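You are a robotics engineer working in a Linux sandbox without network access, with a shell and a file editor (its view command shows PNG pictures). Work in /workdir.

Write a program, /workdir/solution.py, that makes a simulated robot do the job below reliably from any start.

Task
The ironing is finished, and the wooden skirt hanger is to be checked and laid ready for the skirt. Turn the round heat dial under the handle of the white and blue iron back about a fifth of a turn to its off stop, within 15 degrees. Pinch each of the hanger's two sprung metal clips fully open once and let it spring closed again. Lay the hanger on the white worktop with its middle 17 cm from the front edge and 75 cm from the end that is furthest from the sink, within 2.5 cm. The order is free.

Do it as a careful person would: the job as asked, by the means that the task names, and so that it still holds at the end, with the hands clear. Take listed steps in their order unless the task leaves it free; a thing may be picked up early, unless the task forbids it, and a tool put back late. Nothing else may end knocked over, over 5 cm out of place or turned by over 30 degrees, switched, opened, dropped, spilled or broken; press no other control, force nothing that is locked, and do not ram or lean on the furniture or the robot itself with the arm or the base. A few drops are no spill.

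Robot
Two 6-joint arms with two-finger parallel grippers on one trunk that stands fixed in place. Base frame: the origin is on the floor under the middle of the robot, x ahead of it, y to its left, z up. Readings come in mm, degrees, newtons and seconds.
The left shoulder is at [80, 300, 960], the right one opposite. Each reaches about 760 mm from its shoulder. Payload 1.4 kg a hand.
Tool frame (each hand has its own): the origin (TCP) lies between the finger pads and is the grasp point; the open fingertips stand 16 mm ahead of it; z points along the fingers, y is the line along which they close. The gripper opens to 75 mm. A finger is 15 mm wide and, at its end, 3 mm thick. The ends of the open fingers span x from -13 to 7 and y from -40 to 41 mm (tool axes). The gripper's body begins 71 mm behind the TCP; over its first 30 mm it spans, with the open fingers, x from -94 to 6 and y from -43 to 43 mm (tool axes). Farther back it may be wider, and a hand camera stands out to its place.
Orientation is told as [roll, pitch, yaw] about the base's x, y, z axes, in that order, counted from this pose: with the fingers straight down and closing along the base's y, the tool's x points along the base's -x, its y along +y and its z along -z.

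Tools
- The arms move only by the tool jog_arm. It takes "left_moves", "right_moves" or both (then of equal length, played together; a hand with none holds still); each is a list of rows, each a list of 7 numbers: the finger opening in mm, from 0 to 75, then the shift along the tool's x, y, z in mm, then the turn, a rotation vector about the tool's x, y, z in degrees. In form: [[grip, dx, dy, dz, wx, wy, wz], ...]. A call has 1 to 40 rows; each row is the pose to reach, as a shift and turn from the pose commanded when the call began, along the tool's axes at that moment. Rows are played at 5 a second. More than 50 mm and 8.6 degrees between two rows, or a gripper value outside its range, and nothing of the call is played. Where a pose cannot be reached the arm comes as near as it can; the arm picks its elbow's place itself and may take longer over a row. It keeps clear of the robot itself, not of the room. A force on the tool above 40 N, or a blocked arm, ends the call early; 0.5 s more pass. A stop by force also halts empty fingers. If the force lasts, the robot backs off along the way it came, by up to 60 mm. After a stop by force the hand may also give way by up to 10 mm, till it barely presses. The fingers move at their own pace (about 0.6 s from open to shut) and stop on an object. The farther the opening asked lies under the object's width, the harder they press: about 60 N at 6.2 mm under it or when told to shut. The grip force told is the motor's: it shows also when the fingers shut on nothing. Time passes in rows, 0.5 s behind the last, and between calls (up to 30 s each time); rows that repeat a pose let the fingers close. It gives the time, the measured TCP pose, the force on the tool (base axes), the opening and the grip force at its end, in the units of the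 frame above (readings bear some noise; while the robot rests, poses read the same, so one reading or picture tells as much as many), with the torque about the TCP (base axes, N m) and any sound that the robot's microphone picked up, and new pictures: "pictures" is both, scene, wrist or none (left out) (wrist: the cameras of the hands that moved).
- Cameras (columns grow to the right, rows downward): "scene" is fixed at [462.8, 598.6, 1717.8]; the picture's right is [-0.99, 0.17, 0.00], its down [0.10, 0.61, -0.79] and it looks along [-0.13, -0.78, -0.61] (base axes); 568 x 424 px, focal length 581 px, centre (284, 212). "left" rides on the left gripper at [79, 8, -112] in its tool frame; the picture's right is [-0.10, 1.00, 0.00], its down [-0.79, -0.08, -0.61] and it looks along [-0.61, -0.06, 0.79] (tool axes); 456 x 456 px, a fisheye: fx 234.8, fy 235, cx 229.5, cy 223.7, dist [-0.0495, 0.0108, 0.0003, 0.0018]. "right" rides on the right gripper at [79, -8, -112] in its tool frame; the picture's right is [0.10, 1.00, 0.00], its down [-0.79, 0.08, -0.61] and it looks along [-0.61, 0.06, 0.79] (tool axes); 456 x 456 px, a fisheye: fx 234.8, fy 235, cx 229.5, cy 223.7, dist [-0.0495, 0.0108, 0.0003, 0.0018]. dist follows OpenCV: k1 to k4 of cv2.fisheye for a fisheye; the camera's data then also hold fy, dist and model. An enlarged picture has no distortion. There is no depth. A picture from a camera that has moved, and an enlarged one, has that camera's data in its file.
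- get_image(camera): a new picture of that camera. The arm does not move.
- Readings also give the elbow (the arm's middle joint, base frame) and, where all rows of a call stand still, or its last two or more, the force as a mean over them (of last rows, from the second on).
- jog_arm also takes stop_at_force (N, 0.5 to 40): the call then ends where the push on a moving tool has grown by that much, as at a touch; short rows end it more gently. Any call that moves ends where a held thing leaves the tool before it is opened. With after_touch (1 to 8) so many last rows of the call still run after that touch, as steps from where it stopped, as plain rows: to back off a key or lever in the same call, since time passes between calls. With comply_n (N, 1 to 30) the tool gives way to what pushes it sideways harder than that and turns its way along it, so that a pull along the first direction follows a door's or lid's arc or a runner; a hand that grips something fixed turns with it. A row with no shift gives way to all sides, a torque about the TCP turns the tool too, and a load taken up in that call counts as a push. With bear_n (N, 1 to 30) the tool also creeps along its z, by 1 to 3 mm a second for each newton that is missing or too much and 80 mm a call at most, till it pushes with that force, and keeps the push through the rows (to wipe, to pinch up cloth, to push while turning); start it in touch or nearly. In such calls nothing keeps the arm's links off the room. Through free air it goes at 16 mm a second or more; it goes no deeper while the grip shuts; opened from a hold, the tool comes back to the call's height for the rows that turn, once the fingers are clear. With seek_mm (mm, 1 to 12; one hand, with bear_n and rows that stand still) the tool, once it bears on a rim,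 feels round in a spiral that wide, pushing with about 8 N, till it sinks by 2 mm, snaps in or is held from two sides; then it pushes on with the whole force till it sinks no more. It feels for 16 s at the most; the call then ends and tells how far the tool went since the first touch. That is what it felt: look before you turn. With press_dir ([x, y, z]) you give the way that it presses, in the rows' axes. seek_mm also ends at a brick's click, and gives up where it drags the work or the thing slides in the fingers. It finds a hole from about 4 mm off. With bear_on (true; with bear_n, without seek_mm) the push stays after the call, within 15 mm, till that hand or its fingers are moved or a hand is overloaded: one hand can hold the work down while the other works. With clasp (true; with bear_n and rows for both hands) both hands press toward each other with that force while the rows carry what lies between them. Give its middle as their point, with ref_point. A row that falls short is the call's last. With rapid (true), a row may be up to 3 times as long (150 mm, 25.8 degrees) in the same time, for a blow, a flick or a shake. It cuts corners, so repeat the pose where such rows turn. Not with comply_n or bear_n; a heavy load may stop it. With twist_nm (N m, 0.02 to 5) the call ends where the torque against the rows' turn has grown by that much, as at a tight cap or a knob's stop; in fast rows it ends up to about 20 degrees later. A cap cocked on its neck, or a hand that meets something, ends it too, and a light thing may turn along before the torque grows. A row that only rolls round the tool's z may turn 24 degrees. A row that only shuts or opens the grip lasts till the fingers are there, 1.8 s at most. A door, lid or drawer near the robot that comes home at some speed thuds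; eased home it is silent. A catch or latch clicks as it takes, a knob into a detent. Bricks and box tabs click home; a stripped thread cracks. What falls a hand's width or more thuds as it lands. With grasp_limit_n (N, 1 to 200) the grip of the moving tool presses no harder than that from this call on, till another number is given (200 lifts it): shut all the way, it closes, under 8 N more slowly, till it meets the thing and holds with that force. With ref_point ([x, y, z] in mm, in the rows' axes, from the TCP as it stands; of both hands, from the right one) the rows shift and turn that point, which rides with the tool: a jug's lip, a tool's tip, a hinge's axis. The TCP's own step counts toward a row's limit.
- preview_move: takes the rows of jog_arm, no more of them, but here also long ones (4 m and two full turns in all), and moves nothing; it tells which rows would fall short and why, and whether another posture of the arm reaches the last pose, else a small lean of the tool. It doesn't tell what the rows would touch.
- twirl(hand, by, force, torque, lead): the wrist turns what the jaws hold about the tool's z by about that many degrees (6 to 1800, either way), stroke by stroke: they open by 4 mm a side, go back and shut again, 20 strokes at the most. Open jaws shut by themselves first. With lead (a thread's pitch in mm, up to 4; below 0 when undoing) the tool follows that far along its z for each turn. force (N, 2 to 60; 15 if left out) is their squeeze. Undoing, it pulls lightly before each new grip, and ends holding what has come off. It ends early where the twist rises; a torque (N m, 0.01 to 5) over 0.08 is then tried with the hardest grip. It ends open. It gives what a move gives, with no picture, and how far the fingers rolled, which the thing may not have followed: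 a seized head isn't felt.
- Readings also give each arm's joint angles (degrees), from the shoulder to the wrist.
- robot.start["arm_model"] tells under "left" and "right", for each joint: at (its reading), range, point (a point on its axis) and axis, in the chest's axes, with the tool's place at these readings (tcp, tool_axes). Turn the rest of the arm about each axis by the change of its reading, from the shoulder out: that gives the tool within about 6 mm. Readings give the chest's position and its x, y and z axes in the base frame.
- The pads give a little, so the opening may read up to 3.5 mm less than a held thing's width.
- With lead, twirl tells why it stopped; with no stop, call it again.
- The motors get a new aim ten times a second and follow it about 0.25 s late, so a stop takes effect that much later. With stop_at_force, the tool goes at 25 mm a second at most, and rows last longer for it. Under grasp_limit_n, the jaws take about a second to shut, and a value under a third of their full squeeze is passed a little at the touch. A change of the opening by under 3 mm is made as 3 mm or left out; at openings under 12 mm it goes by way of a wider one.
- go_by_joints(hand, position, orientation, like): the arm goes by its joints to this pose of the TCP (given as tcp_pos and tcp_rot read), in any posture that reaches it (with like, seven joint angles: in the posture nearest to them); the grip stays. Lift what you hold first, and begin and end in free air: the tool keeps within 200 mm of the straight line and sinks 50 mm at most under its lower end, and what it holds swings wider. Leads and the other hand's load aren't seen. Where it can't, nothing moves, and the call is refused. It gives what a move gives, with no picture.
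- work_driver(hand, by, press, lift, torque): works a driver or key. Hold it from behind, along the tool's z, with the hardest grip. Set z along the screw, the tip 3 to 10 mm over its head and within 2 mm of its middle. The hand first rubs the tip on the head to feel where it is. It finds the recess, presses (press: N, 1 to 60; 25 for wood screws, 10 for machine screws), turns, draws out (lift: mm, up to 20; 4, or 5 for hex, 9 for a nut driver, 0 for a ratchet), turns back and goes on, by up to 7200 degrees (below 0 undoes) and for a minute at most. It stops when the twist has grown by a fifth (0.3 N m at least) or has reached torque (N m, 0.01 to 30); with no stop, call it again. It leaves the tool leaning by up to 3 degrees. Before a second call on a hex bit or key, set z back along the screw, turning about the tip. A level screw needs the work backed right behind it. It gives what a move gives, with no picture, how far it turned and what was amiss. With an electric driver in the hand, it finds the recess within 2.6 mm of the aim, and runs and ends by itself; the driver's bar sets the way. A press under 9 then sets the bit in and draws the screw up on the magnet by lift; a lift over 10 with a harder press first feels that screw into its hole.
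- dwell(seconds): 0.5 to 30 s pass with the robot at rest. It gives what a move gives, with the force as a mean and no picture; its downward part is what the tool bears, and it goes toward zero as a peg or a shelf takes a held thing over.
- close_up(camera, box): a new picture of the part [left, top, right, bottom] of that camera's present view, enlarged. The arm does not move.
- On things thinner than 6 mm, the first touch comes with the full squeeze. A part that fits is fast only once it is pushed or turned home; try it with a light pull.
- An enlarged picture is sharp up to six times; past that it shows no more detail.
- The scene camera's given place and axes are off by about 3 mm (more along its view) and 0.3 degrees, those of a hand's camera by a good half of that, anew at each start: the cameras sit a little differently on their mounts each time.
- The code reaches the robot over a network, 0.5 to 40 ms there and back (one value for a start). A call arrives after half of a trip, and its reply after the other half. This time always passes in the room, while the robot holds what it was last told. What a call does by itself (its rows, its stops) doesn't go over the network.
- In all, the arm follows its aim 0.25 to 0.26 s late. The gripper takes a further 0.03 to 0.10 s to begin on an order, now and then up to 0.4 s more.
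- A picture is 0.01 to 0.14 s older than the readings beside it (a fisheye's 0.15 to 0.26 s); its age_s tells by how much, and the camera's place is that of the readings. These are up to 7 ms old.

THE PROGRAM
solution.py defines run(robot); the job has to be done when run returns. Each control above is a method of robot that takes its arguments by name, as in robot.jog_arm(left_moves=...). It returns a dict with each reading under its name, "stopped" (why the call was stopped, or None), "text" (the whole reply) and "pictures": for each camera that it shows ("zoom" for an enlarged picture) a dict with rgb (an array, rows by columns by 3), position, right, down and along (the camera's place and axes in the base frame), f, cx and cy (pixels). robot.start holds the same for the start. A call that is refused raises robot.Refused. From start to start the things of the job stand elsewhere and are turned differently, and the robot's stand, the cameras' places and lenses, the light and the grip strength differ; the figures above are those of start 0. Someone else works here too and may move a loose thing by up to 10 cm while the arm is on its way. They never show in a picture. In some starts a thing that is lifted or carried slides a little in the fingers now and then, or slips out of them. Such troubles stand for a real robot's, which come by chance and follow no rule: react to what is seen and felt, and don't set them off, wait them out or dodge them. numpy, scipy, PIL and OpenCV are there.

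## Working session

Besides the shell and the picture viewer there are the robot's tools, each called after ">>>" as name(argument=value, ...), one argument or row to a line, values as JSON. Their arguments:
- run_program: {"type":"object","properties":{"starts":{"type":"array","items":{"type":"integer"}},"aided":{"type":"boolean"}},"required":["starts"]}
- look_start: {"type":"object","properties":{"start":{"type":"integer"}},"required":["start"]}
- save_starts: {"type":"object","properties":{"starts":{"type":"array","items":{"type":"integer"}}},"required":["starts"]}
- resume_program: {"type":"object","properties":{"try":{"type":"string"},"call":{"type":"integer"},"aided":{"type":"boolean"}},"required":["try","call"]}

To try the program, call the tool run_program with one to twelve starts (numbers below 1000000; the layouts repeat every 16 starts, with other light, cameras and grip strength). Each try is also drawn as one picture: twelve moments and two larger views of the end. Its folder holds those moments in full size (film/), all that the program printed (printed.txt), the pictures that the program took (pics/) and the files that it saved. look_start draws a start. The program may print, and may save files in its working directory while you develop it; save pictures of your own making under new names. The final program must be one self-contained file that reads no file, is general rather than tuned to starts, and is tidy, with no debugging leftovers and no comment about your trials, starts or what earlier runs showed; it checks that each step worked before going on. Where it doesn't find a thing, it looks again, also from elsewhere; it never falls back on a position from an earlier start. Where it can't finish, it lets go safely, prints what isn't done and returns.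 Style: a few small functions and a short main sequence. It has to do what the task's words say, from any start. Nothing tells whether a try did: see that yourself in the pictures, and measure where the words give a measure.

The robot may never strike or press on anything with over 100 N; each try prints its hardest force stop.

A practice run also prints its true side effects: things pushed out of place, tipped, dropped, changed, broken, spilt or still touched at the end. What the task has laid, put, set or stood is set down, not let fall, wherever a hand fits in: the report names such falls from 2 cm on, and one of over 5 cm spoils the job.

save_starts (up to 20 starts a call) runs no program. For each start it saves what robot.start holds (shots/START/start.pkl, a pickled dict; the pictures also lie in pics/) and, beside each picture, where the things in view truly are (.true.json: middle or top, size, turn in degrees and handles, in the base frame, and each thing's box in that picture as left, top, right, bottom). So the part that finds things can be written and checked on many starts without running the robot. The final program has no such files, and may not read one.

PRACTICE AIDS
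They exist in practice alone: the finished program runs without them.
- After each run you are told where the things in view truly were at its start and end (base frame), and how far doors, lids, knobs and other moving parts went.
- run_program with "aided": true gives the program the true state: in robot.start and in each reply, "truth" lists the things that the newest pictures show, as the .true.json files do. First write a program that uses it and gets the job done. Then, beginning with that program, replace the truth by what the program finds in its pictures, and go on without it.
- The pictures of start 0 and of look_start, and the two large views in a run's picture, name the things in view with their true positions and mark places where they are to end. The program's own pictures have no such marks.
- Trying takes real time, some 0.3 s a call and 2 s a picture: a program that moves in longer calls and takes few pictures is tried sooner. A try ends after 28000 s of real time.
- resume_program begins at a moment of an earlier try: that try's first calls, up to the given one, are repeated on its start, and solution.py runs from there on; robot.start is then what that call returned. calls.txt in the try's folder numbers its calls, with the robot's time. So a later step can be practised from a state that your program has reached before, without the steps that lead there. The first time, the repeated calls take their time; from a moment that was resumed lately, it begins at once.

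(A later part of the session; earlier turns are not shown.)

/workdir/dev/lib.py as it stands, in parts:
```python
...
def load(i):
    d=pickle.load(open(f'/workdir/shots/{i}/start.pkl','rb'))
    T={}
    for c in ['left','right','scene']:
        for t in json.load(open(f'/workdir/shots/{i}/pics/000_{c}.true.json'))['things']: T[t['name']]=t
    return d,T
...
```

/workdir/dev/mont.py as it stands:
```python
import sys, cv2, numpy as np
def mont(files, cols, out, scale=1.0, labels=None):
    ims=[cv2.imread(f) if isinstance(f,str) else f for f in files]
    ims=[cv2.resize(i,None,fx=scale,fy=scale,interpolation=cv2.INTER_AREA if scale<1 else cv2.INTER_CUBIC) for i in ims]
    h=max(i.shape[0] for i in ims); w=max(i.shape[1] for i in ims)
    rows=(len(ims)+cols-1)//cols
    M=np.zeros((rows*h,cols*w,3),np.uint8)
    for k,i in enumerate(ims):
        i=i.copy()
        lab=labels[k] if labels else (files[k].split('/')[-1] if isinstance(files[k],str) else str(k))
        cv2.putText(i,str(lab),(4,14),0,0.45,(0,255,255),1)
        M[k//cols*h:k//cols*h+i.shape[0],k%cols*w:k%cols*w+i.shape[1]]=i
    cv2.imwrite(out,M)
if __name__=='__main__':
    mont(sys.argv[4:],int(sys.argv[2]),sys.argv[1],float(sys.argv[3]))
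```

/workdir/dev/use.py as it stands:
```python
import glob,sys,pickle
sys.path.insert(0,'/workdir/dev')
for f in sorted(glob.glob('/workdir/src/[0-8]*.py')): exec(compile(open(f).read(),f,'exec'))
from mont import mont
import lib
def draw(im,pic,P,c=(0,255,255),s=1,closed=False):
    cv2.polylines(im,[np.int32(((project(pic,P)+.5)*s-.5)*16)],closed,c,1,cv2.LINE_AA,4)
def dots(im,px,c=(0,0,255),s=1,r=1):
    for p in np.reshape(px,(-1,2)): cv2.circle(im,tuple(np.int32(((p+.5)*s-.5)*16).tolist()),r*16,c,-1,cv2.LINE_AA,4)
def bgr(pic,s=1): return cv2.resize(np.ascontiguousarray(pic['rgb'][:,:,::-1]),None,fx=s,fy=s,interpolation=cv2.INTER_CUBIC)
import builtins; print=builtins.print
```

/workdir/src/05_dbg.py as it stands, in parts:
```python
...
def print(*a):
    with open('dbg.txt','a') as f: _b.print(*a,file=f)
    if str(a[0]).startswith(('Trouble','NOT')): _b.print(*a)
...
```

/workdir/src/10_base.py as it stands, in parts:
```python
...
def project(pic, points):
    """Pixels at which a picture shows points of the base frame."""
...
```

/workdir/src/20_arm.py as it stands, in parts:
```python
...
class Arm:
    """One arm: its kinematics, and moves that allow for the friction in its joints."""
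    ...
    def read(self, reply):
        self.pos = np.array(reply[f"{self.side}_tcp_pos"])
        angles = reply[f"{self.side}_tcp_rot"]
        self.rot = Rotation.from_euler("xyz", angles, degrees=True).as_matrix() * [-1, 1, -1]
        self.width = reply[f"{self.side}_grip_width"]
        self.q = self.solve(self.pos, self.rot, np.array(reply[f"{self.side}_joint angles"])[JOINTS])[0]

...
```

```bash
cd /workdir; grep -v '^nib\|^stroke' runs/018_start2/dbg.txt | cut -c1-220 | head -90
```

```text
TEXT ['heard: click']
goal [466.3 206.1 910. ] yaw 0.50 [10.9  2.1  3.3  0.9]
right bar [71] [13.1 -9. ] 1.2
right bar [68] [13.3 -9. ] 1.1
right down err [-0.4  0.1 -1. ] lag [ 0.   1.7 14.2] F [3.0, 3.0, 8.3] w 49.6 t 68.4 ([466.0, -106.0, 916.0], -180.0, 0)
right lift err [-1.6 -2.7 -4.5] lag [-0.8 -3.8 -1.6] F [-4.1, -3.8, -3.0] w 15.2 t 72.5 ([466.0, -113.0, 942.0], 179.0, 2)
right down err [ 2.2  1.4 -0.1] lag [ 2.   1.5 14.1] F [3.2, 3.5, 7.8] w 15.2 t 79.1 ([412.0, -34.0, 917.0], 168.0, 3)
fetch [407.7 -25.2 916. ] [-1.   0.2  0. ] (1, 20)
left bar [61] [  0.1 -14. ] 0.4
left bar [59] [ -0.4 -12.9] 0.1
left down err [-0.4  0.2  4.7] lag [-0.1  0.7 10.6] F [3.6, -4.2, 6.8] w 49.8 t 106.0 ([412.0, -33.0, 916.0], 168.0, 0)
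left lift err [-2.6  1.1 -2.8] lag [-3.7 -0.2 -0.6] F [-3.7, 4.0, -3.3] w 15.2 t 109.6 ([407.0, -34.0, 938.0], 168.0, 3)
 held [ 10.9 -11.4 -13.4] 1.3
 held [ 3.2 -3.6  0.7] 0.8
 held [ 0.9 -0.8  1.4] -0.3
 pinch -1 0 err [ 0.7 -0.7 -1.2] lag [-3.6 -1.8 -1. ] w 45.2 (-0.0, array([-14.5,  -4.3,   5.7]))
 pinch -1 0 err [ 0.2 -1.8 -3.6] lag [-3.8 -3.  -3.4] w 12.0 (-0.0, array([-14.5,  -5. ,   5.1]))
 held [-2.7  2.1 -5.2] 0.9
 held [ 2.4 -2.6  1.5] -0.0
 held [ 0.8 -0.7  1.3] -0.1
 pinch -1 12 err [ 0.8  0.2 -0.7] lag [-4.  -2.1  0.1] w 46.0 (-0.0, array([-15.3,  -3.3,   6.6]))
TEXT ['heard: thud']
 pinch -1 12 err [-1.2  0.4  1.6] lag [-1.4 -1.8  1.7] w 18.2 (22.0, array([-15.9,  -5. ,   8.7]))
 held [-3.5  3.2 -3.2] 0.3
 held [ 2.5 -2.5  2.1] 0.3
 held [ 0.5 -0.4  1.4] -0.4
 pinch -1 4 err [-0.  -0.2 -0.5] lag [-3.3 -2.2 -1.2] w 46.2 (-0.0, array([-15.6,  -3.9,   6.6]))
TEXT ['heard: thud']
 pinch -1 4 err [-0.5 -0.9 -1.4] lag [-3.1 -2.6 -2.3] w 12.0 (-0.0, array([-17.1,  -6.8,   8.5]))
left down err [ 5.6 -1.8  3.2] lag [ 4.5 -3.5 16. ] F [2.3, -1.4, 8.8] w 15.2 t 187.9 ([483.0, 194.0, 916.0], 168.0, 1)
Trouble in the step 'pinch both clips': a clip was not pinched fully open
fetch [477.6 199.2 916. ] [-1.   0.2  0. ] (1, 20)
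left bar [74] [ 9.1 -3.5] -0.5
left bar [68] [ 7.3 -2.3] -0.3
left down err [ 1.2 -0.1  3. ] lag [ 1.6  0.4 17.5] F [3.0, 0.1, 8.7] w 50.0 t 216.9 ([484.0, 194.0, 916.0], 168.0, 0)
left lift err [-1.7  0.7 -3.7] lag [-2.8 -0.9 -1.8] F [-4.4, 0.3, -2.3] w 15.2 t 220.8 ([479.0, 194.0, 938.0], 168.0, 2)
 held [ 10.9 -11.2 -11.8] 0.6
 held [ 3.6 -3.8  1.6] 0.1
 held [ 0.8 -0.9  0.9] 0.4
 pinch -1 0 err [ 1.3 -0.2 -1.7] lag [-3.8 -2.3 -0.7] w 46.0 (-0.0, array([-14. ,  -3.8,   6.6]))
 pinch -1 0 err [-0.3 -1.9 -3.6] lag [-2.7 -3.4 -3.2] w 12.0 (-0.0, array([-15.4,  -5.1,   5. ]))
 held [-2.8  2.1 -5.2] 0.6
 held [ 3.1 -3.3  1.9] -0.1
 held [ 0.7 -0.7  1.1] 0.0
 pinch -1 12 err [-1.1  0.2  0.1] lag [-2.2 -2.4 -0.3] w 46.0 (-0.0, array([-15.8,  -4.6,   7. ]))
TEXT ['heard: thud']
 pinch -1 12 err [-2.   0.3  1.4] lag [-0.9 -2.1  0.6] w 18.0 (22.0, array([-16.5,  -6.4,   9.1]))
 held [-3.1  2.7 -3.1] 0.1
 held [ 1.8 -1.8  1.9] 0.2
 held [ 0.8 -0.9  1. ] 0.1
 pinch -1 4 err [ 0.8  0.4 -0.9] lag [-4.3 -2.  -0.9] w 46.0 (-0.0, array([-15.2,  -4.7,   7. ]))
 pinch -1 4 err [-0.3 -0.2 -2.5] lag [-3.8 -3.3 -2.5] w 12.2 (-0.0, array([-16.1,  -5.7,   6.8]))
left down err [ 5.7 -1.3  3.1] lag [ 4.2 -2.3 15.6] F [4.1, -1.4, 9.4] w 15.2 t 301.1 ([490.0, 205.0, 916.0], 168.0, 1)
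Trouble in the step 'pinch both clips': a clip was not pinched fully open
fetch [484.4 210.  916. ] [-1.   0.2  0. ] (1, 20)
left bar [73] [ 9.5 -2.1] 0.5
left bar [70] [ 7.6 -1.5] -0.2
left down err [ 1.1 -0.4  2.8] lag [ 2.   0.6 17.3] F [2.8, -0.1, 10.2] w 50.0 t 329.9 ([490.0, 205.0, 916.0], 168.0, 0)
left lift err [-1.9  0.4 -4.2] lag [-2.6 -1.7 -2.2] F [-4.2, -0.1, -2.4] w 15.2 t 333.6 ([486.0, 205.0, 937.0], 168.0, 2)
 held [ 12.1 -12.2 -11.7] 0.9
 held [ 3.2 -3.3  1.8] -0.3
 held [ 1.  -1.1  0.9] 0.3
 pinch -1 0 err [ 0.4  0.  -0.5] lag [-3.3 -1.7 -0.5] w 46.0 (-0.0, array([-15. ,  -3.9,   5.8]))
 pinch -1 0 err [-0.6 -1.2 -3.3] lag [-3.2 -3.3 -3.2] w 12.0 (-0.0, array([-15. ,  -4.6,   5.2]))
 held [-3.2  2.6 -5. ] 0.1
 held [ 2.7 -2.8  1.9] 0.5
 held [ 0.5 -0.4  0.9] 0.1
 pinch -1 12 err [ 0.7  0.1 -0.6] lag [-3.6 -1.9 -0.3] w 46.0 (-0.0, array([-14.8,  -4.8,   6.4]))
TEXT ['heard: thud']
 pinch -1 12 err [-1.1  0.5  0.4] lag [-1.8 -2.4  0.6] w 18.0 (22.0, array([-16. ,  -6. ,   7.8]))
 held [-3.1  2.6 -4. ] 0.4
 held [ 2.1 -1.9  2.6] -0.1
 held [ 0.8 -0.9  0.2] 0.0
 pinch -1 4 err [ 0.1  0.1 -0.4] lag [-3.4 -1.8 -0.5] w 46.0 (-0.0, array([-15. ,  -4. ,   6.8]))
TEXT ['heard: thud']
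 pinch -1 4 err [-1.1  0.1  0.4] lag [-2.  -1.9  0. ] w 12.0 (-0.0, array([-16.3,  -8.3,  10.4]))
left down err [ 5.1 -1.9  3.1] lag [ 4.2 -1.9 15.8] F [2.7, -0.7, 8.6] w 15.2 t 413.4 ([490.0, 205.0, 916.0], 168.0, 1)
Trouble in the step 'pinch both clips': a clip was not pinched fully open
fetch [484.3 210.1 916. ] [-1.   0.2  0. ] (1, 20)
left bar [73] [ 9.  -0.4] 0.5
left bar [70] [ 7.4 -1. ] 0.2
left down err [ 0.8 -0.6  2.9] lag [ 1.4  0.9 16.9] F [2.2, 0.2, 9.0] w 50.0 t 441.8 ([490.0, 205.0, 916.0], 168.0, 0)
left lift err [-2.  -0.  -3.6] lag [-2.6  0.1 -2.3] F [-4.3, 0.8, -3.6] w 15.2 t 445.7 ([487.0, 207.0, 938.0], 168.0, 2)
 held [ 11.4 -11.7 -10.5] 0.7
 held [ 3.2 -3.3  1.7] -0.1
 held [ 1.3 -1.3  1.4] -0.2
 pinch -1 0 err [ 0.1 -0.  -1.3] lag [-3.5 -2.2 -1.2] w 46.0 (-0.0, array([-15. ,  -4.2,   6.2]))
 pinch -1 0 err [-0.9 -1.  -3. ] lag [-3.  -3.3 -3. ] w 12.0 (-0.0, array([-15. ,  -4.2,   6.2]))
 held [-2.7  2.1 -4.9] 0.9
 held [ 2.2 -2.3  1.5] 0.0
```

```bash
cd /workdir; for r in runs/014_* runs/015_*; do echo $r; grep -n 'pinch\|thud' $r/printed.txt | cut -c1-170; done; for s in 0 4 15; do echo $s;  grep 'pinch\|thud\|held' runs/018_start$s/dbg.txt | cut -c1-150 | head -22; done
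```

```text
runs/014_start1
7:TEXT ['heard: thud']
9:TEXT ['heard: thud']
11:TEXT ['heard: thud']
13:TEXT ['heard: thud']
15:TEXT ['heard: thud']
17:TEXT ['heard: thud']
runs/015_start0
80:Trouble in the step 'pinch both clips': the hanger is no longer where it was seen
95: pinch -1 0 err [ 0.1  0.1 -1.2] lag [-5.9 -0.6  5.5] w 45.2 (-0.0, array([ 10.7,  -2.8, -13.6]))
96:TEXT ['heard: thud']
97: pinch -1 0 err [-1.   0.2  1. ] lag [-4.2  0.1  7.1] w 16.3 (22.0, array([ 11.2,  -2.7, -12.3]))
100: pinch 1 0 err [ 1.5  1.  -2.5] lag [-8.  -1.8  3.9] w 46.2 (-0.0, array([-12.8,   2. , -20.9]))
101: pinch 1 0 err [ 1.2 -0.1 -1.3] lag [-6.8 -0.6  4. ] w 17.0 (17.5, array([-12.2,   2.1, -19.7]))
runs/015_start1
12:Trouble in the step 'pinch both clips': the hanger is no longer where it was seen
19:Trouble in the step 'pinch both clips': the right arm was held up (stopped in row 14 (right hand): the held thing left the tool; the commanded pose is now the measured
26:Trouble in the step 'pinch both clips': the right arm was held up (stopped in row 7 (right hand): the held thing left the tool; the commanded pose is now the measured 
35: pinch -1 0 err [ 0.2  0.7 -0.5] lag [-3.2 -2.5  2.3] w 45.8 (-0.0, array([-1.7,  0.9, -2. ]))
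36:TEXT ['heard: thud']
37: pinch -1 0 err [-1.5  0.1  0.9] lag [-1.  -2.2  2.8] w 17.5 (22.0, array([-2. ,  0.7, -0.3]))
40: pinch 1 0 err [-0.4 -0.8 -2.6] lag [-4.3 -2.3 -3.1] w 46.5 (-0.0, array([-0.8,  1.7, -3.8]))
41:TEXT ['heard: thud']
42: pinch 1 0 err [-0.4 -1.  -1.5] lag [-3.8 -1.5 -2.4] w 17.1 (22.0, array([-0.8,  1.7, -3.8]))
0
 held [-9.4 12.5  5.7] -0.4
 held [ 1.2 -1.8 -1.9] 0.3
 held [-0.  -0.  -0.4] -0.1
 pinch -1 0 err [ 0.6 -1.2 -1.3] lag [-4.  -1.6 -0.9] w 45.2 (-0.0, array([ 11.7,  -1.5, -14.8]))
TEXT ['heard: thud']
 pinch -1 0 err [-0.6 -2.3 -2.2] lag [-3.  -2.2 -2.4] w 16.3 (22.0, array([ 11.7,  -1.5, -14.8]))
 held [-1.6  1.3 -2.1] 0.9
 held [ 2.4 -3.  -0.7] 0.3
 held [-0.4  0.4 -0.4] 0.1
 pinch -1 -8 err [-0.1 -0.8 -0.8] lag [-3.5 -2.2 -0.7] w 46.2 (-0.0, array([ 10.7,  -1.2, -14.7]))
TEXT ['heard: thud']
 pinch -1 -8 err [-0.9 -1.1 -1.2] lag [-2.8 -2.7 -1.2] w 17.3 (22.0, array([ 10.3,  -2.1, -13.6]))
 held [-1.1  0.9 -1.4] 0.7
 held [ 1.6 -2.  -0.7] -0.2
 held [-0.  -0.  -0.4] 0.1
 pinch -1 -16 err [ 0.2 -0.1 -0.2] lag [-3.5 -2.1 -0.4] w 46.2 (-0.0, array([ 10.1,  -1.6, -14.1]))
TEXT ['heard: thud']
 pinch -1 -16 err [-1.3 -0.2  1. ] lag [-1.7 -2.   0.3] w 17.3 (22.0, array([ 10.3,  -3. , -12.4]))
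Trouble in the step 'pinch both clips': a clip was not pinched fully open
 held [-9.7 12.2  3.4] 0.2
 held [ 1.5 -2.1 -1. ] 0.1
 held [-0.1 -0.1 -0.8] 0.1
4
 held [ 7.  -7.3 -3.2] -1.0
 held [ 0.8 -1.   0.1] 0.2
 held [ 0.4 -0.4  0.4] -0.2
 pinch -1 0 err [-0.6 -0.5 -0.2] lag [-2.7 -1.9  0.3] w 45.1 (-0.0, array([-5.4, -5.9, -6.5]))
TEXT ['heard: thud']
 pinch -1 0 err [-2.1 -1.1 -0.8] lag [-1.5 -2.7 -0.5] w 17.9 (22.0, array([-6.1, -8.4, -5. ]))
 held [-1.1  0.8 -2.1] 0.2
 held [ 2.  -2.5 -0.5] 0.7
 held [-0.  -0.  -0.1] -0.2
 pinch -1 -8 err [ 0.   0.9 -0.5] lag [-3.7 -2.3  1.1] w 46.0 (-0.0, array([-6.5, -6.6, -4.4]))
TEXT ['heard: thud']
 pinch -1 -8 err [-1.9  1.6  1.8] lag [-1.4 -2.1  3.1] w 17.2 (22.0, array([-7.3, -8.3, -2.3]))
 held [-2.3  2.6  0.6] 0.1
 held [ 2.1 -2.5 -0.2] -0.2
 held [0. 0. 0.] 0.2
 pinch -1 -16 err [ 0.1 -0.2 -0.1] lag [-3.6 -1.3  0.2] w 46.1 (-0.0, array([-7.2, -7. , -4.6]))
TEXT ['heard: thud']
 pinch -1 -16 err [-2.5  3.2  7.3] lag [0.4 0.4 7.6] w 0.0 (-0.0, array([ -8.9, -12.8,   2.4]))
Trouble in the step 'pinch both clips': a clip was not pinched fully open
 held [ 5.  -6.2 -9.2] 0.4
 held [ 1.1 -1.6 -0.9] 0.3
 held [0.1 0.1 0.9] 0.9
15
 held [ 6.3 -5.8  1.2] 2.8
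 held [ 1.1 -1.1  1.3] -0.3
 held [-0.2  0.6  1.1] -0.6
 pinch -1 0 err [-0.4 -0.3 -0.3] lag [-1.5 -3.4 -0.3] w 44.9 (-0.0, array([-0.3,  1.7, -3.2]))
TEXT ['heard: thud']
 pinch -1 0 err [-1.5 -0.5 -1.6] lag [-1.  -4.7 -1.3] w 18.9 (22.0, array([-1. , -1.6, -2.4]))
 held [ 1.5 -2.4 -5.4] 1.8
 held [ 0.6 -0.3  2.1] 0.1
 held [ 0.3 -0.5 -0.5] -0.4
 pinch -1 -8 err [ 0.2 -0.7 -1. ] lag [-2.4 -3.3 -1.3] w 46.0 (-0.0, array([-2.9,  0.9, -1.9]))
TEXT ['heard: thud']
 pinch -1 -8 err [-0.6 -0.8 -0.1] lag [-1.2 -3.1 -0.8] w 18.3 (22.0, array([-3.3, -0.7, -1.4]))
 held [-0.8  0.1 -4.5] 1.5
 held [ 1.3 -1.4  1.1] 0.2
 held [-0.7  0.9 -0.1] -0.2
 pinch -1 -16 err [-1.1  0.6 -0.5] lag [-2.4 -4.  -1. ] w 46.2 (-0.0, array([-3.1,  0.2, -1.2]))
TEXT ['heard: thud']
 pinch -1 -16 err [-1.8  0.   1.9] lag [-0.5 -2.6  0.1] w 0.0 (-0.0, array([ -2.3, -10.1,   1.7]))
Trouble in the step 'pinch both clips': a clip was not pinched fully open
 held [ 6.5 -6.7 -1.9] 4.7
 held [-0.  -0.  -0.3] 0.3
 held [-0.4  0.5 -0.1] -0.0
```

```bash
cd /workdir; grep -n 'get_image\|close_up' runs/018_start2/calls.txt | sed -n 1,40p | cut -c1-90 | tr '\n' ';'; echo; for s in 15 4 0; do echo $s; grep '^nib\|^stroke\|click\|Trouble in the step .turn' runs/018_start$s/dbg.txt | cut -c1-135 | head -44; done
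```

```text
3:3 4.5 s get_image;8:8 16.6 s get_image;9:9 16.7 s close_up;11:11 19.1 s get_image;12:12 19.1 s close_up;14:14 21.8 s get_image;15:15 21.8 s close_up;17:17 23.8 s get_image;18:18 23.9 s close_up;22:22 35.4 s get_image;23:23 35.5 s close_up;29:29 50.3 s get_image;30:30 50.4 s get_image;35:35 62.5 s get_image;37:37 64.3 s get_image;49:49 90.2 s get_image;53:53 100.2 s get_image;55:55 102.0 s get_image;66:66 124.2 s get_image;68:68 126.2 s get_image;70:70 127.8 s get_image;73:73 131.5 s get_image;75:75 133.3 s get_image;79:79 139.6 s get_image;81:81 141.4 s get_image;83:83 143.0 s get_image;86:86 147.5 s get_image;88:88 149.1 s get_image;92:92 154.6 s get_image;94:94 156.4 s get_image;96:96 158.0 s get_image;99:99 161.9 s get_image;101:101 163.5 s get_image;117:117 202.0 s get_image;121:121 211.0 s get_image;123:123 212.8 s get_image;134:134 237.5 s get_image;136:136 239.6 s get_image;138:138 241.1 s get_image;141:141 245.1 s get_image;
15
nib [-121.7   36.9   49.3] dial [ 572. -420. 1013.] werr [ 3. -2. -0.] ang 70.4 n 71 res 1.4 true 70.0 [579.0, -422.0, 1019.0]
nib [-55.8  38.3  11.9] dial [ 571. -421. 1016.] werr [ 2. -2. -1.] ang 69.3 n 64 res 0.6 true 70.0 [579.0, -422.0, 1019.0]
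nib [-18.4   2.3   6.1] dial [ 572. -423. 1018.] werr [ 2. -2.  0.] ang 69.6 n 39 res 0.7 true 70.0 [579.0, -422.0, 1019.0]
nib [-3.9 -2.6 -3.5] dial [ 570. -423. 1019.] werr [ 1. -2. -0.] ang None n 33 res 1.6 true 70.0 [579.0, -423.0, 1019.0]
nib [-4.  -1.6 -1.3] dial [ 571. -424. 1018.] werr [ 1. -2.  1.] ang None n 27 res 0.7 true 70.0 [578.0, -423.0, 1019.0]
nib [-4.5 -2.1 -2.4] dial [ 570. -424. 1019.] werr [ 1. -2.  1.] ang None n 30 res 0.8 true 70.0 [578.0, -424.0, 1019.0]
stroke end [-11.4 -28.8   7.4] lag [-0.4  5.4 -0.7] F [0.5 2.  0.8]
nib [-48.3  36.8  12.2] dial [ 571. -420. 1016.] werr [ 2. -2.  1.] ang 69.3 n 63 res 0.6 true 70.0 [578.0, -424.0, 1019.0]
nib [-18.    5.7   6.5] dial [ 571. -424. 1018.] werr [ 2. -2.  1.] ang 69.6 n 47 res 0.5 true 70.0 [578.0, -424.0, 1019.0]
nib [-4.   0.  -3.1] dial [ 568. -425. 1019.] werr [ 1. -2.  1.] ang 67.8 n 36 res 2.0 true 70.0 [578.0, -425.0, 1019.0]
nib [-4.4  1.3 -0.7] dial [ 569. -426. 1018.] werr [ 1. -2.  3.] ang 68.5 n 31 res 0.7 true 70.0 [577.0, -426.0, 1019.0]
nib [-3.8 -1.3 -3. ] dial [ 567. -427. 1019.] werr [ 1. -2.  3.] ang 67.7 n 32 res 2.2 true 70.0 [577.0, -427.0, 1019.0]
stroke end [-10.7 -38.    7.9] lag [-0.6  6.2 -1.1] F [-1.3  1.  -0.1]
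nib [-46.2  34.9  15.2] dial [ 569. -423. 1016.] werr [ 2. -2.  3.] ang 69.0 n 62 res 0.7 true 70.0 [577.0, -427.0, 1019.0]
nib [-18.2   7.1   6.2] dial [ 570. -427. 1018.] werr [ 2. -2.  4.] ang 69.7 n 47 res 0.5 true 70.0 [577.0, -427.0, 1019.0]
nib [-4.2 -0.6 -2.9] dial [ 567. -428. 1019.] werr [ 1. -2.  4.] ang 67.7 n 33 res 1.1 true 70.0 [576.0, -428.0, 1019.0]
nib [-4.4  0.1 -2.5] dial [ 567. -429. 1019.] werr [ 1. -2.  4.] ang None n 33 res 1.1 true 70.0 [576.0, -428.0, 1019.0]
nib [-4.4  0.3 -2.5] dial [ 566. -430. 1019.] werr [ 1. -2.  5.] ang 67.9 n 33 res 1.2 true 70.0 [575.0, -429.0, 1019.0]
stroke end [-10.5 -43.1   9.6] lag [-1.2  6.1 -0.7] F [-1.4  1.6 -0.3]
nib [-45.7  36.9  13.2] dial [ 568. -426. 1016.] werr [ 2. -2.  5.] ang 69.1 n 62 res 0.8 true 70.0 [575.0, -429.0, 1019.0]
nib [-17.6   5.8   5.9] dial [ 568. -430. 1018.] werr [ 2. -2.  6.] ang 69.6 n 47 res 0.6 true 70.0 [575.0, -429.0, 1019.0]
nib [-3.2 -2.  -2.6] dial [ 566. -431. 1019.] werr [ 1. -2.  5.] ang None n 32 res 1.6 true 70.0 [575.0, -430.0, 1019.0]
nib [-3.6 -1.  -1.1] dial [ 566. -431. 1019.] werr [ 1. -2.  6.] ang None n 29 res 0.7 true 70.0 [575.0, -430.0, 1019.0]
nib [-4.3 -1.1 -1.9] dial [ 566. -431. 1019.] werr [ 1. -2.  6.] ang None n 31 res 0.7 true 70.0 [575.0, -430.0, 1019.0]
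stroke end [-10.7 -43.5   7.3] lag [-1.   5.1 -1.1] F [-0.5  0.8  0.4]
nib [-44.7  36.5  14.4] dial [ 567. -427. 1017.] werr [ 2. -2.  6.] ang 69.2 n 61 res 0.7 true 70.0 [574.0, -430.0, 1019.0]
Trouble in the step 'turn the iron's dial off': the dial was not seen at its off stop
nib [-115.8   39.1   56.1] dial [ 567. -429. 1013.] werr [ 3. -1.  7.] ang 70.2 n 65 res 0.7 true 70.0 [574.0, -430.0, 1019.0]
nib [-55.3  35.4  13.4] dial [ 566. -430. 1016.] werr [ 3. -2.  5.] ang 69.2 n 64 res 0.5 true 70.0 [574.0, -430.0, 1019.0]
nib [-16.3   6.4   4.3] dial [ 568. -431. 1018.] werr [ 2. -2.  7.] ang 69.5 n 46 res 0.7 true 70.0 [574.0, -430.0, 1019.0]
nib [-4.3 -0.4 -3. ] dial [ 565. -432. 1019.] werr [ 1. -2.  6.] ang None n 34 res 1.1 true 70.0 [574.0, -431.0, 1019.0]
nib [-4.5  0.7 -3. ] dial [ 565. -432. 1018.] werr [ 1. -2.  7.] ang None n 33 res 1.1 true 70.0 [574.0, -431.0, 1019.0]
nib [-4.4  0.1 -4.5] dial [ 564. -432. 1019.] werr [ 1. -2.  6.] ang None n 35 res 2.6 true 70.0 [574.0, -431.0, 1019.0]
stroke end [-10.9 -29.9   8.8] lag [-0.2  4.7 -0.3] F [0.5 2.  1.6]
nib [-46.6  35.5  15.7] dial [ 566. -428. 1017.] werr [ 2. -2.  7.] ang 69.3 n 63 res 0.6 true 70.0 [574.0, -432.0, 1019.0]
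nib [-18.8   7.3   5.8] dial [ 567. -432. 1018.] werr [ 2. -2.  8.] ang 69.8 n 48 res 0.6 true 70.0 [574.0, -432.0, 1019.0]
nib [-4.4 -0.  -2.5] dial [ 565. -433. 1019.] werr [ 1. -2.  7.] ang None n 36 res 1.1 true 70.0 [574.0, -432.0, 1019.0]
nib [-4.2  0.1 -3.8] dial [ 564. -433. 1019.] werr [ 1. -2.  7.] ang None n 35 res 2.2 true 70.0 [574.0, -432.0, 1019.0]
nib [-4.   0.9 -2. ] dial [ 565. -434. 1019.] werr [ 1. -2.  8.] ang None n 34 res 1.1 true 70.0 [573.0, -433.0, 1019.0]
stroke end [ -9.1 -40.2   7.7] lag [-0.4  5.  -1.7] F [0.8 1.5 0.7]
nib [-45.1  33.5  14.9] dial [ 565. -430. 1017.] werr [ 2. -2.  7.] ang 69.1 n 61 res 0.7 true 70.0 [573.0, -433.0, 1019.0]
nib [-16.9   5.4   5. ] dial [ 566. -434. 1018.] werr [ 2. -2.  8.] ang 69.7 n 47 res 0.5 true 70.0 [573.0, -433.0, 1019.0]
nib [-3.7  0.2 -3.3] dial [ 564. -435. 1019.] werr [ 1. -2.  8.] ang None n 34 res 0.9 true 70.0 [573.0, -433.0, 1019.0]
nib [-4.1  0.5 -3.8] dial [ 564. -435. 1019.] werr [ 1. -2.  8.] ang None n 34 res 1.4 true 70.0 [573.0, -434.0, 1019.0]
4
nib [-101.8   27.6   41.9] dial [ 617. -469. 1027.] werr [1. 0. 1.] ang 70.0 n 68 res 1.1 true 70.0 [629.0, -472.0, 1019.0]
nib [-59.4  36.3  13.8] dial [ 616. -472. 1027.] werr [1. 0. 0.] ang 69.8 n 59 res 0.9 true 70.0 [629.0, -472.0, 1019.0]
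nib [-17.6   2.9   3.5] dial [ 616. -473. 1029.] werr [-0.  0.  1.] ang 69.8 n 40 res 0.6 true 70.0 [629.0, -472.0, 1019.0]
nib [-2.8 -2.8 -2.3] dial [ 614. -473. 1030.] werr [-1. -0.  0.] ang None n 32 res 1.1 true 70.0 [629.0, -472.0, 1019.0]
nib [-2.9 -1.2 -1.8] dial [ 614. -474. 1030.] werr [-1.  0.  1.] ang None n 31 res 1.1 true 70.0 [629.0, -473.0, 1019.0]
nib [-3.2 -1.3 -2.3] dial [ 613. -474. 1030.] werr [-1. -0.  1.] ang None n 30 res 0.9 true 70.0 [629.0, -473.0, 1019.0]
stroke end [-15.1 -25.7   4.7] lag [ 0.3  7.8 -0.7] F [-0.3  1.9  0.6]
nib [-46.4  38.7  12.6] dial [ 614. -469. 1027.] werr [0. 0. 0.] ang 69.3 n 61 res 0.6 true 70.0 [629.0, -473.0, 1019.0]
nib [-20.5   3.8   5.6] dial [ 615. -474. 1029.] werr [-0.  0.  1.] ang 69.8 n 47 res 0.7 true 70.0 [629.0, -473.0, 1019.0]
nib [-2.4 -2.8 -2.6] dial [ 613. -474. 1030.] werr [-1. -0.  1.] ang None n 32 res 1.1 true 70.0 [629.0, -473.0, 1019.0]
nib [-2.1 -1.8 -2.5] dial [ 613. -474. 1030.] werr [-1. -0.  1.] ang None n 30 res 1.0 true 70.0 [629.0, -473.0, 1019.0]
nib [-2.5 -1.7 -1.6] dial [ 613. -474. 1030.] werr [-1. -0.  1.] ang None n 29 res 1.1 true 70.0 [629.0, -473.0, 1019.0]
stroke end [-15.3 -37.2   7. ] lag [0.1 5.1 1. ] F [0.7 1.4 2.8]
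nib [-47.   42.   14.7] dial [ 615. -470. 1027.] werr [0. 0. 1.] ang 69.3 n 55 res 0.8 true 69.9 [628.0, -473.0, 1019.0]
nib [-18.5   5.3   6. ] dial [ 615. -474. 1029.] werr [-1.  0.  2.] ang 69.7 n 46 res 0.8 true 69.9 [628.0, -473.0, 1019.0]
nib [-3.7 -0.8 -1.7] dial [ 613. -474. 1030.] werr [-1. -0.  1.] ang None n 35 res 1.1 true 69.9 [628.0, -474.0, 1019.0]
nib [-4.2  0.1 -1. ] dial [ 613. -475. 1030.] werr [-1.  0.  2.] ang None n 33 res 0.9 true 69.9 [628.0, -474.0, 1019.0]
nib [-4.  -0.2 -1.4] dial [ 612. -475. 1030.] werr [-1. -0.  2.] ang None n 33 res 1.0 true 69.9 [628.0, -474.0, 1019.0]
stroke end [-15.1 -41.1   5.6] lag [-1.1  8.2 -0.8] F [-0.8  2.2  0.3]
nib [-45.7  38.7  12.8] dial [ 613. -471. 1028.] werr [0. 0. 1.] ang 69.0 n 60 res 0.6 true 69.9 [628.0, -474.0, 1019.0]
nib [-18.4   3.3   6.5] dial [ 615. -475. 1029.] werr [-0.  0.  2.] ang 69.7 n 48 res 0.8 true 69.9 [628.0, -474.0, 1019.0]
nib [-1.8 -3.  -2.3] dial [ 613. -475. 1030.] werr [-1. -0.  2.] ang None n 30 res 1.2 true 69.9 [628.0, -475.0, 1019.0]
nib [-1.8 -2.5 -2.3] dial [ 612. -475. 1030.] werr [-1. -0.  2.] ang None n 31 res 1.2 true 69.9 [628.0, -475.0, 1019.0]
nib [-1.8 -2.1 -2. ] dial [ 612. -475. 1030.] werr [-1. -0.  2.] ang None n 30 res 1.1 true 69.9 [628.0, -475.0, 1019.0]
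stroke end [-15.  -41.3   6. ] lag [0.1 6.3 0.4] F [0.2 1.9 1.5]
nib [-46.8  39.3  13.5] dial [ 613. -471. 1028.] werr [0. 0. 2.] ang 69.2 n 59 res 0.6 true 69.9 [628.0, -475.0, 1019.0]
Trouble in the step 'turn the iron's dial off': the dial was not seen at its off stop
nib [-101.    28.7   43.1] dial [ 615. -472. 1028.] werr [1. 0. 2.] ang 69.7 n 68 res 1.2 true 69.9 [628.0, -475.0, 1019.0]
nib [-57.5  37.7  12.7] dial [ 614. -475. 1028.] werr [1. 0. 2.] ang 69.5 n 59 res 0.8 true 69.9 [628.0, -475.0, 1019.0]
nib [-18.1   2.2   3. ] dial [ 614. -475. 1029.] werr [-1.  0.  3.] ang 69.8 n 41 res 0.8 true 69.9 [628.0, -475.0, 1019.0]
nib [-2.6 -2.2 -1.8] dial [ 613. -476. 1030.] werr [-1. -0.  2.] ang None n 32 res 1.3 true 69.9 [628.0, -475.0, 1019.0]
nib [-2.8 -1.3 -2.8] dial [ 612. -476. 1030.] werr [-1. -0.  2.] ang None n 33 res 1.2 true 69.9 [628.0, -475.0, 1019.0]
nib [-3.3 -1.2 -1.7] dial [ 612. -476. 1030.] werr [-1. -0.  3.] ang None n 31 res 1.1 true 69.9 [627.0, -475.0, 1019.0]
stroke end [-15.3 -27.5   5.7] lag [-0.2  6.7 -0.5] F [1.  1.5 3.2]
nib [-46.7  38.7  13.9] dial [ 613. -472. 1028.] werr [0. 0. 2.] ang 69.1 n 60 res 0.7 true 69.9 [627.0, -475.0, 1019.0]
nib [-18.6   2.    6.2] dial [ 614. -476. 1030.] werr [-1.  0.  3.] ang 69.9 n 40 res 0.3 true 69.9 [627.0, -475.0, 1019.0]
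nib [-2.2 -1.6 -2.6] dial [ 612. -476. 1030.] werr [-1. -0.  3.] ang None n 33 res 1.0 true 69.9 [627.0, -475.0, 1019.0]
nib [-2.6  0.  -2.1] dial [ 611. -477. 1030.] werr [-1. -0.  3.] ang None n 33 res 1.2 true 69.9 [627.0, -476.0, 1019.0]
nib [-3.1 -0.2 -2.6] dial [ 611. -477. 1030.] werr [-1. -0.  3.] ang None n 34 res 1.2 true 69.9 [627.0, -476.0, 1019.0]
stroke end [-15.7 -36.5   5.3] lag [-0.2  6.8 -0.9] F [0.2 1.5 2.3]
nib [-47.3  39.1  14.4] dial [ 613. -472. 1028.] werr [0. 0. 3.] ang 69.3 n 60 res 0.7 true 69.9 [627.0, -476.0, 1019.0]
nib [-19.1   3.2   5.8] dial [ 613. -477. 1029.] werr [-1.  0.  4.] ang 69.7 n 43 res 0.7 true 69.9 [627.0, -476.0, 1019.0]
nib [-3.5 -0.3 -2.3] dial [ 611. -477. 1030.] werr [-1. -0.  3.] ang None n 36 res 1.0 true 69.9 [627.0, -476.0, 1019.0]
nib [-4.1  0.3 -2.4] dial [ 611. -478. 1030.] werr [-1. -0.  3.] ang None n 35 res 1.0 true 69.9 [627.0, -476.0, 1019.0]
0
nib [-108.9   14.5   37.4] dial [ 559. -570. 1036.] werr [ 2. -6. -0.] ang 70.1 n 66 res 1.1 true 70.0 [579.0, -572.0, 1019.0]
nib [-59.   34.4  11.2] dial [ 558. -572. 1035.] werr [ 1. -6. -0.] ang 69.5 n 57 res 0.6 true 70.0 [579.0, -572.0, 1019.0]
nib [-17.    3.3   3.9] dial [ 559. -574. 1039.] werr [-0. -5. -0.] ang 69.4 n 44 res 0.9 true 70.0 [579.0, -572.0, 1019.0]
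nib [-3.6  1.1 -1.9] dial [ 557. -574. 1039.] werr [-1. -5. -0.] ang None n 37 res 0.9 true 70.0 [579.0, -573.0, 1019.0]
nib [-3.4  0.5 -2.9] dial [ 556. -574. 1039.] werr [-1. -6. -0.] ang None n 35 res 1.1 true 70.0 [579.0, -573.0, 1019.0]
nib [-3.2 -0.5 -2.8] dial [ 556. -574. 1040.] werr [-1. -6. -0.] ang None n 34 res 1.1 true 70.0 [579.0, -573.0, 1019.0]
stroke end [-12.6 -28.7  11.5] lag [ 0.2  7.5 -1.2] F [-0.3  2.7  0.5]
nib [-47.   33.9  11.9] dial [ 558. -569. 1037.] werr [ 1. -6. -0.] ang 69.1 n 63 res 0.5 true 69.9 [579.0, -573.0, 1019.0]
nib [-20.2   3.9   7.4] dial [ 559. -574. 1039.] werr [-0. -5.  0.] ang 69.3 n 48 res 0.9 true 69.9 [579.0, -573.0, 1019.0]
nib [-3.3  0.1 -2. ] dial [ 556. -575. 1039.] werr [-1. -6.  0.] ang None n 37 res 0.9 true 69.9 [579.0, -573.0, 1019.0]
nib [-3.   0.7 -2.9] dial [ 555. -575. 1039.] werr [-1. -6.  0.] ang None n 35 res 1.0 true 69.9 [579.0, -573.0, 1019.0]
nib [-2.7 -1.  -1.9] dial [ 556. -575. 1040.] werr [-1. -6.  0.] ang None n 32 res 1.3 true 69.9 [579.0, -573.0, 1019.0]
stroke end [-6.4 11.1  5.6] lag [ 4.9 53.7 -7.2] F [ 0.3 10.1  5.3]
nib [-46.   33.   14.9] dial [ 559. -571. 1037.] werr [ 1. -6.  1.] ang 57.4 n 59 res 0.5 true 58.2 [579.0, -574.0, 1019.0]
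nib [-18.2   4.2   5.1] dial [ 559. -575. 1039.] werr [-0. -6.  1.] ang 57.5 n 47 res 0.7 true 58.2 [579.0, -574.0, 1019.0]
nib [-0.6  2.1 -0.8] dial [ 557. -575. 1039.] werr [-1. -6.  0.] ang 57.1 n 38 res 0.9 true 58.2 [579.0, -574.0, 1019.0]
stroke end [-16.2 -46.6  13. ] lag [ 0.3  5.2 -0.6] F [0.4 2.6 0.7]
nib [-48.9  33.2  10.1] dial [ 558. -570. 1037.] werr [ 1. -6.  0.] ang 57.2 n 62 res 0.7 true 58.2 [579.0, -574.0, 1019.0]
nib [-20.9   5.3   4. ] dial [ 558. -575. 1040.] werr [ 0. -6.  1.] ang 56.9 n 45 res 0.7 true 58.2 [579.0, -574.0, 1019.0]
nib [-0.  4. -0.] dial [ 558. -575. 1039.] werr [-1. -5.  0.] ang 57.3 n 43 res 0.9 true 58.2 [579.0, -574.0, 1019.0]
nib [ 1.3  1.1 -1.1] dial [ 557. -573. 1039.] werr [-1. -6.  0.] ang 56.9 n 33 res 1.1 true 58.2 [579.0, -574.0, 1019.0]
stroke end [-17.  -47.5  11.8] lag [ 0.1  4.8 -0.6] F [-0.2  2.3  0.5]
nib [-50.4  34.5  10.8] dial [ 558. -570. 1037.] werr [ 1. -6.  0.] ang 56.6 n 62 res 0.5 true 57.4 [579.0, -574.0, 1019.0]
Trouble in the step 'turn the iron's dial off': the dial was not seen at its off stop
nib [-111.    16.2   35.7] dial [ 558. -574. 1036.] werr [ 2. -6.  0.] ang 57.1 n 69 res 1.1 true 57.4 [579.0, -574.0, 1019.0]
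nib [-56.1  36.   12.1] dial [ 560. -575. 1036.] werr [ 1. -6.  1.] ang 56.5 n 57 res 0.9 true 57.4 [579.0, -574.0, 1019.0]
nib [-17.5   4.    3.4] dial [ 559. -575. 1039.] werr [-0. -5.  1.] ang 56.6 n 46 res 0.8 true 57.4 [579.0, -574.0, 1019.0]
nib [-0.4  0.7 -1.5] dial [ 557. -575. 1039.] werr [-1. -6.  0.] ang 56.1 n 35 res 1.2 true 57.4 [579.0, -574.0, 1019.0]
nib [-0.1  0.4  0.9] dial [ 558. -573. 1039.] werr [-1. -6.  1.] ang 56.8 n 28 res 0.9 true 57.4 [579.0, -574.0, 1019.0]
stroke end [-16.9 -30.7   9.5] lag [ 0.7  7.3 -1.8] F [ 0.5  2.5 -0.6]
nib [-52.   31.2  11.4] dial [ 559. -571. 1037.] werr [ 1. -6.  1.] ang 56.6 n 56 res 0.6 true 57.4 [579.0, -574.0, 1019.0]
nib [-21.4   6.5   3.8] dial [ 559. -575. 1039.] werr [-0. -6.  1.] ang 56.5 n 48 res 0.7 true 57.4 [579.0, -574.0, 1019.0]
nib [-0.2  2.7 -0.5] dial [ 557. -575. 1039.] werr [-1. -5.  1.] ang 56.6 n 38 res 0.8 true 57.4 [579.0, -574.0, 1019.0]
stroke end [-11.   -1.8   6.1] lag [ 5.5 44.  -5.3] F [1.5 7.3 3.9]
nib [-50.1  32.2  12.2] dial [ 559. -571. 1037.] werr [ 1. -6.  1.] ang 6.3 n 63 res 0.6 true 8.2 [579.0, -574.0, 1019.0]
nib [-19.6   7.8   4.4] dial [ 558. -575. 1037.] werr [ 0. -6.  1.] ang 6.8 n 50 res 0.8 true 8.2 [579.0, -574.0, 1019.0]
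nib [-0.3  1.  -1.8] dial [ 556. -575. 1038.] werr [-1. -6.  1.] ang 7.4 n 33 res 0.9 true 8.2 [579.0, -574.0, 1019.0]
nib [ 1.5  1.3 -1.6] dial [ 557. -573. 1038.] werr [-1. -6.  1.] ang 7.3 n 32 res 1.0 true 8.2 [579.0, -574.0, 1019.0]
nib [ 1.5 -3.5  1.4] dial [ 557. -572. 1039.] werr [-1. -6.  1.] ang 7.8 n 30 res 0.9 true 8.2 [579.0, -574.0, 1019.0]
stroke end [-3.  -4.7  6.6] lag [10.5 63.  -7.2] F [ 0.3 11.6  6.1]
nib [-53.1  33.6  13.2] dial [ 559. -571. 1037.] werr [ 1. -6.  1.] ang 5.8 n 62 res 0.7 true 7.6 [579.0, -574.0, 1019.0]
nib [-19.4   7.4   4.8] dial [ 557. -574. 1037.] werr [ 0. -6.  1.] ang 6.1 n 50 res 0.8 true 7.6 [579.0, -574.0, 1019.0]
nib [-1.2 -0.7  0.9] dial [ 557. -575. 1038.] werr [-1. -6.  1.] ang 6.8 n 35 res 1.2 true 7.6 [579.0, -574.0, 1019.0]
stroke end [-3.1 -3.2  2.9] lag [10.9 61.4 -6. ] F [ 0.9 10.8  5.3]
```

```bash
cd /workdir; ls runs/018_start15/pics | head -40 | tr '\n' ' '; sed -n 1,32p runs/018_start15/calls.txt | cut -c1-80 | tr '\n' ';'
```

```text
000_left.json 000_left.png 000_right.json 000_right.png 000_scene.json 000_scene.png 003_scene.json 003_scene.png 009_right.json 009_right.png 010_zoom.json 010_zoom.png 013_right.json 013_right.png 014_zoom.json 014_zoom.png 016_right.json 016_right.png 017_zoom.json 017_zoom.png 019_right.json 019_right.png 020_zoom.json 020_zoom.png 023_right.json 023_right.png 024_zoom.json 024_zoom.png 026_right.json 026_right.png 027_zoom.json 027_zoom.png 033_right.json 033_right.png 034_zoom.json 034_zoom.png 036_right.json 036_right.png 037_zoom.json 037_zoom.png 1 2.8 s jog_arm;2 4.5 s jog_arm;3 4.5 s get_image;4 6.4 s jog_arm;5 8.8 s jog_arm;6 11.5 s jog_arm;7 16.2 s jog_arm;8 16.2 s get_image;9 16.2 s close_up;10 18.6 s jog_arm;11 18.6 s get_image;12 18.6 s close_up;13 21.4 s jog_arm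;14 21.4 s get_image;15 21.4 s close_up;16 23.4 s jog_arm;17 23.4 s get_image;18 23.4 s close_up;19 24.7 s jog_arm;20 24.7 s get_image;21 24.8 s close_up;22 26.1 s jog_arm;23 26.1 s get_image;24 26.1 s close_up;25 32.5 s jog_arm;26 36.6 s jog_arm;27 38.1 s jog_arm;28 38.1 s get_image;29 38.2 s close_up;30 40.7 s jog_arm;31 40.7 s get_image;32 40.8 s close_up;
```

```bash
cd /workdir; P=runs/018_start15/pics; python3 dev/mont.py dev/m.png 3 1.0 $P/013_right.png $P/016_right.png $P/019_right.png $P/014_zoom.png $P/017_zoom.png $P/020_zoom.png
```

```text
(no output)
```

View /workdir/dev/m.png

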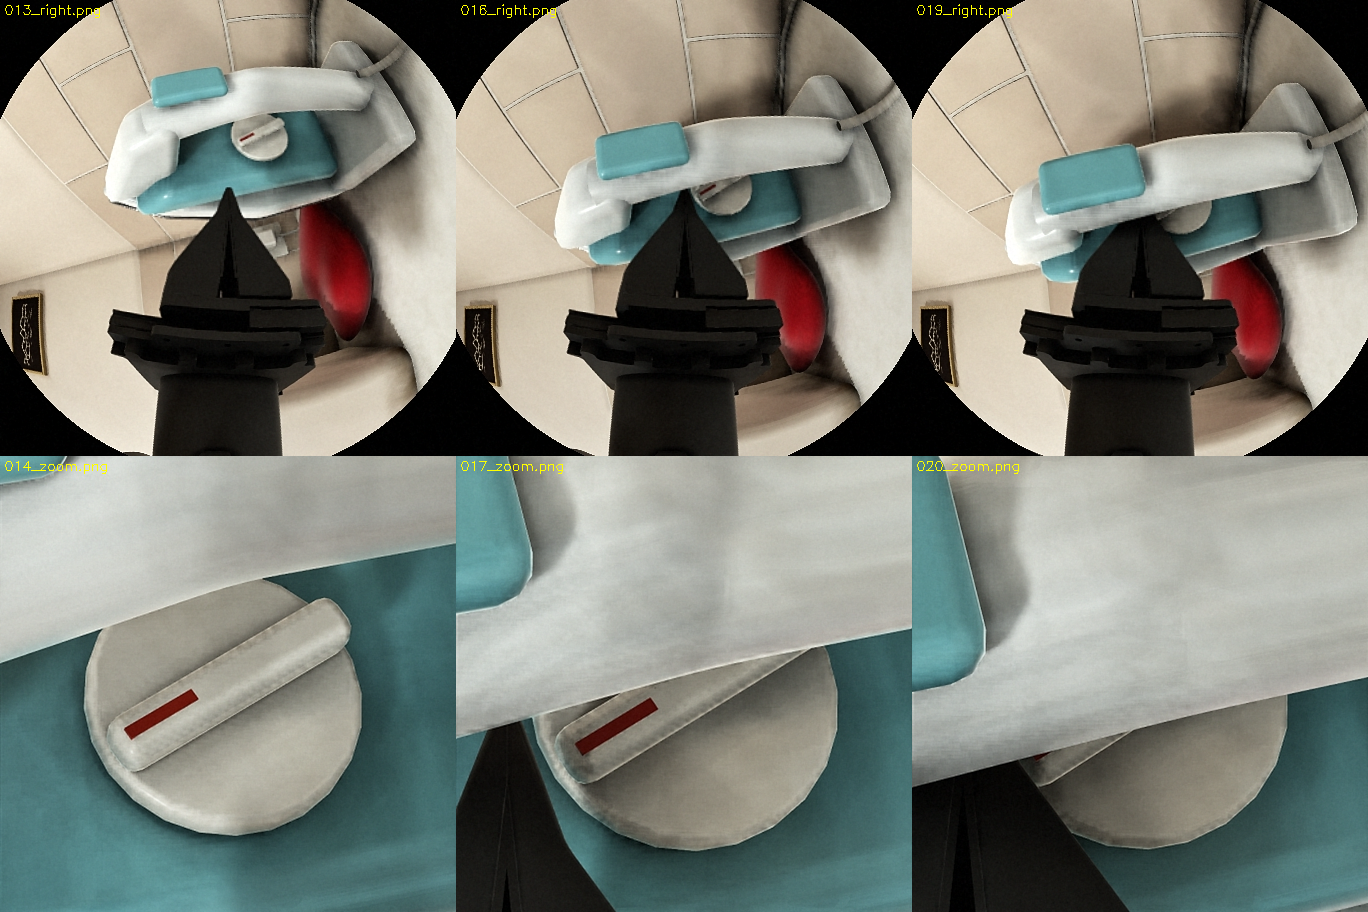

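```bash
cd /workdir; python3 -c "import mujoco" 2>&1 | tail -1; cat > dev/t21.py <<'E'
exec(open('/workdir/dev/use.py').read())
ims=[]
for i in (0,3,4,9,15,6):
    d,T=lib.load(i); p=d['pictures']['right']
    a=Arm(__import__('types').SimpleNamespace(start=d),'right')
    tips=a.pos+np.array([[x,y,16] for y in (-37.5,37.5) for x in (-5,7)])@a.rot.T
    im=bgr(p,4); dots(im,project(p,tips),s=4,r=2)
    ims.append(im[4*165:4*245,4*120:4*340])
    print(i,p['f'],p['cx'],p['cy'],(p['position']-a.pos)@a.rot,a.width)
cv2.imwrite('dev/m.png',np.vstack([np.hstack(ims[k:k+2]) for k in (0,2,4)]))
E
python3 dev/t21.py
```

```text
0 234.8 229.5 223.7 [  78.6   -8.6 -113.1] 75.1
3 234.8 229.5 223.7 [  79.1   -8.7 -113. ] 75.0
4 234.8 229.5 223.7 [  78.9   -8.4 -112.5] 75.0
9 234.8 229.5 223.7 [  79.5   -8.7 -112.8] 75.1
15 234.8 229.5 223.7 [  78.9   -7.  -112.6] 75.0
6 234.8 229.5 223.7 [  78.6   -7.2 -112.7] 74.9
```

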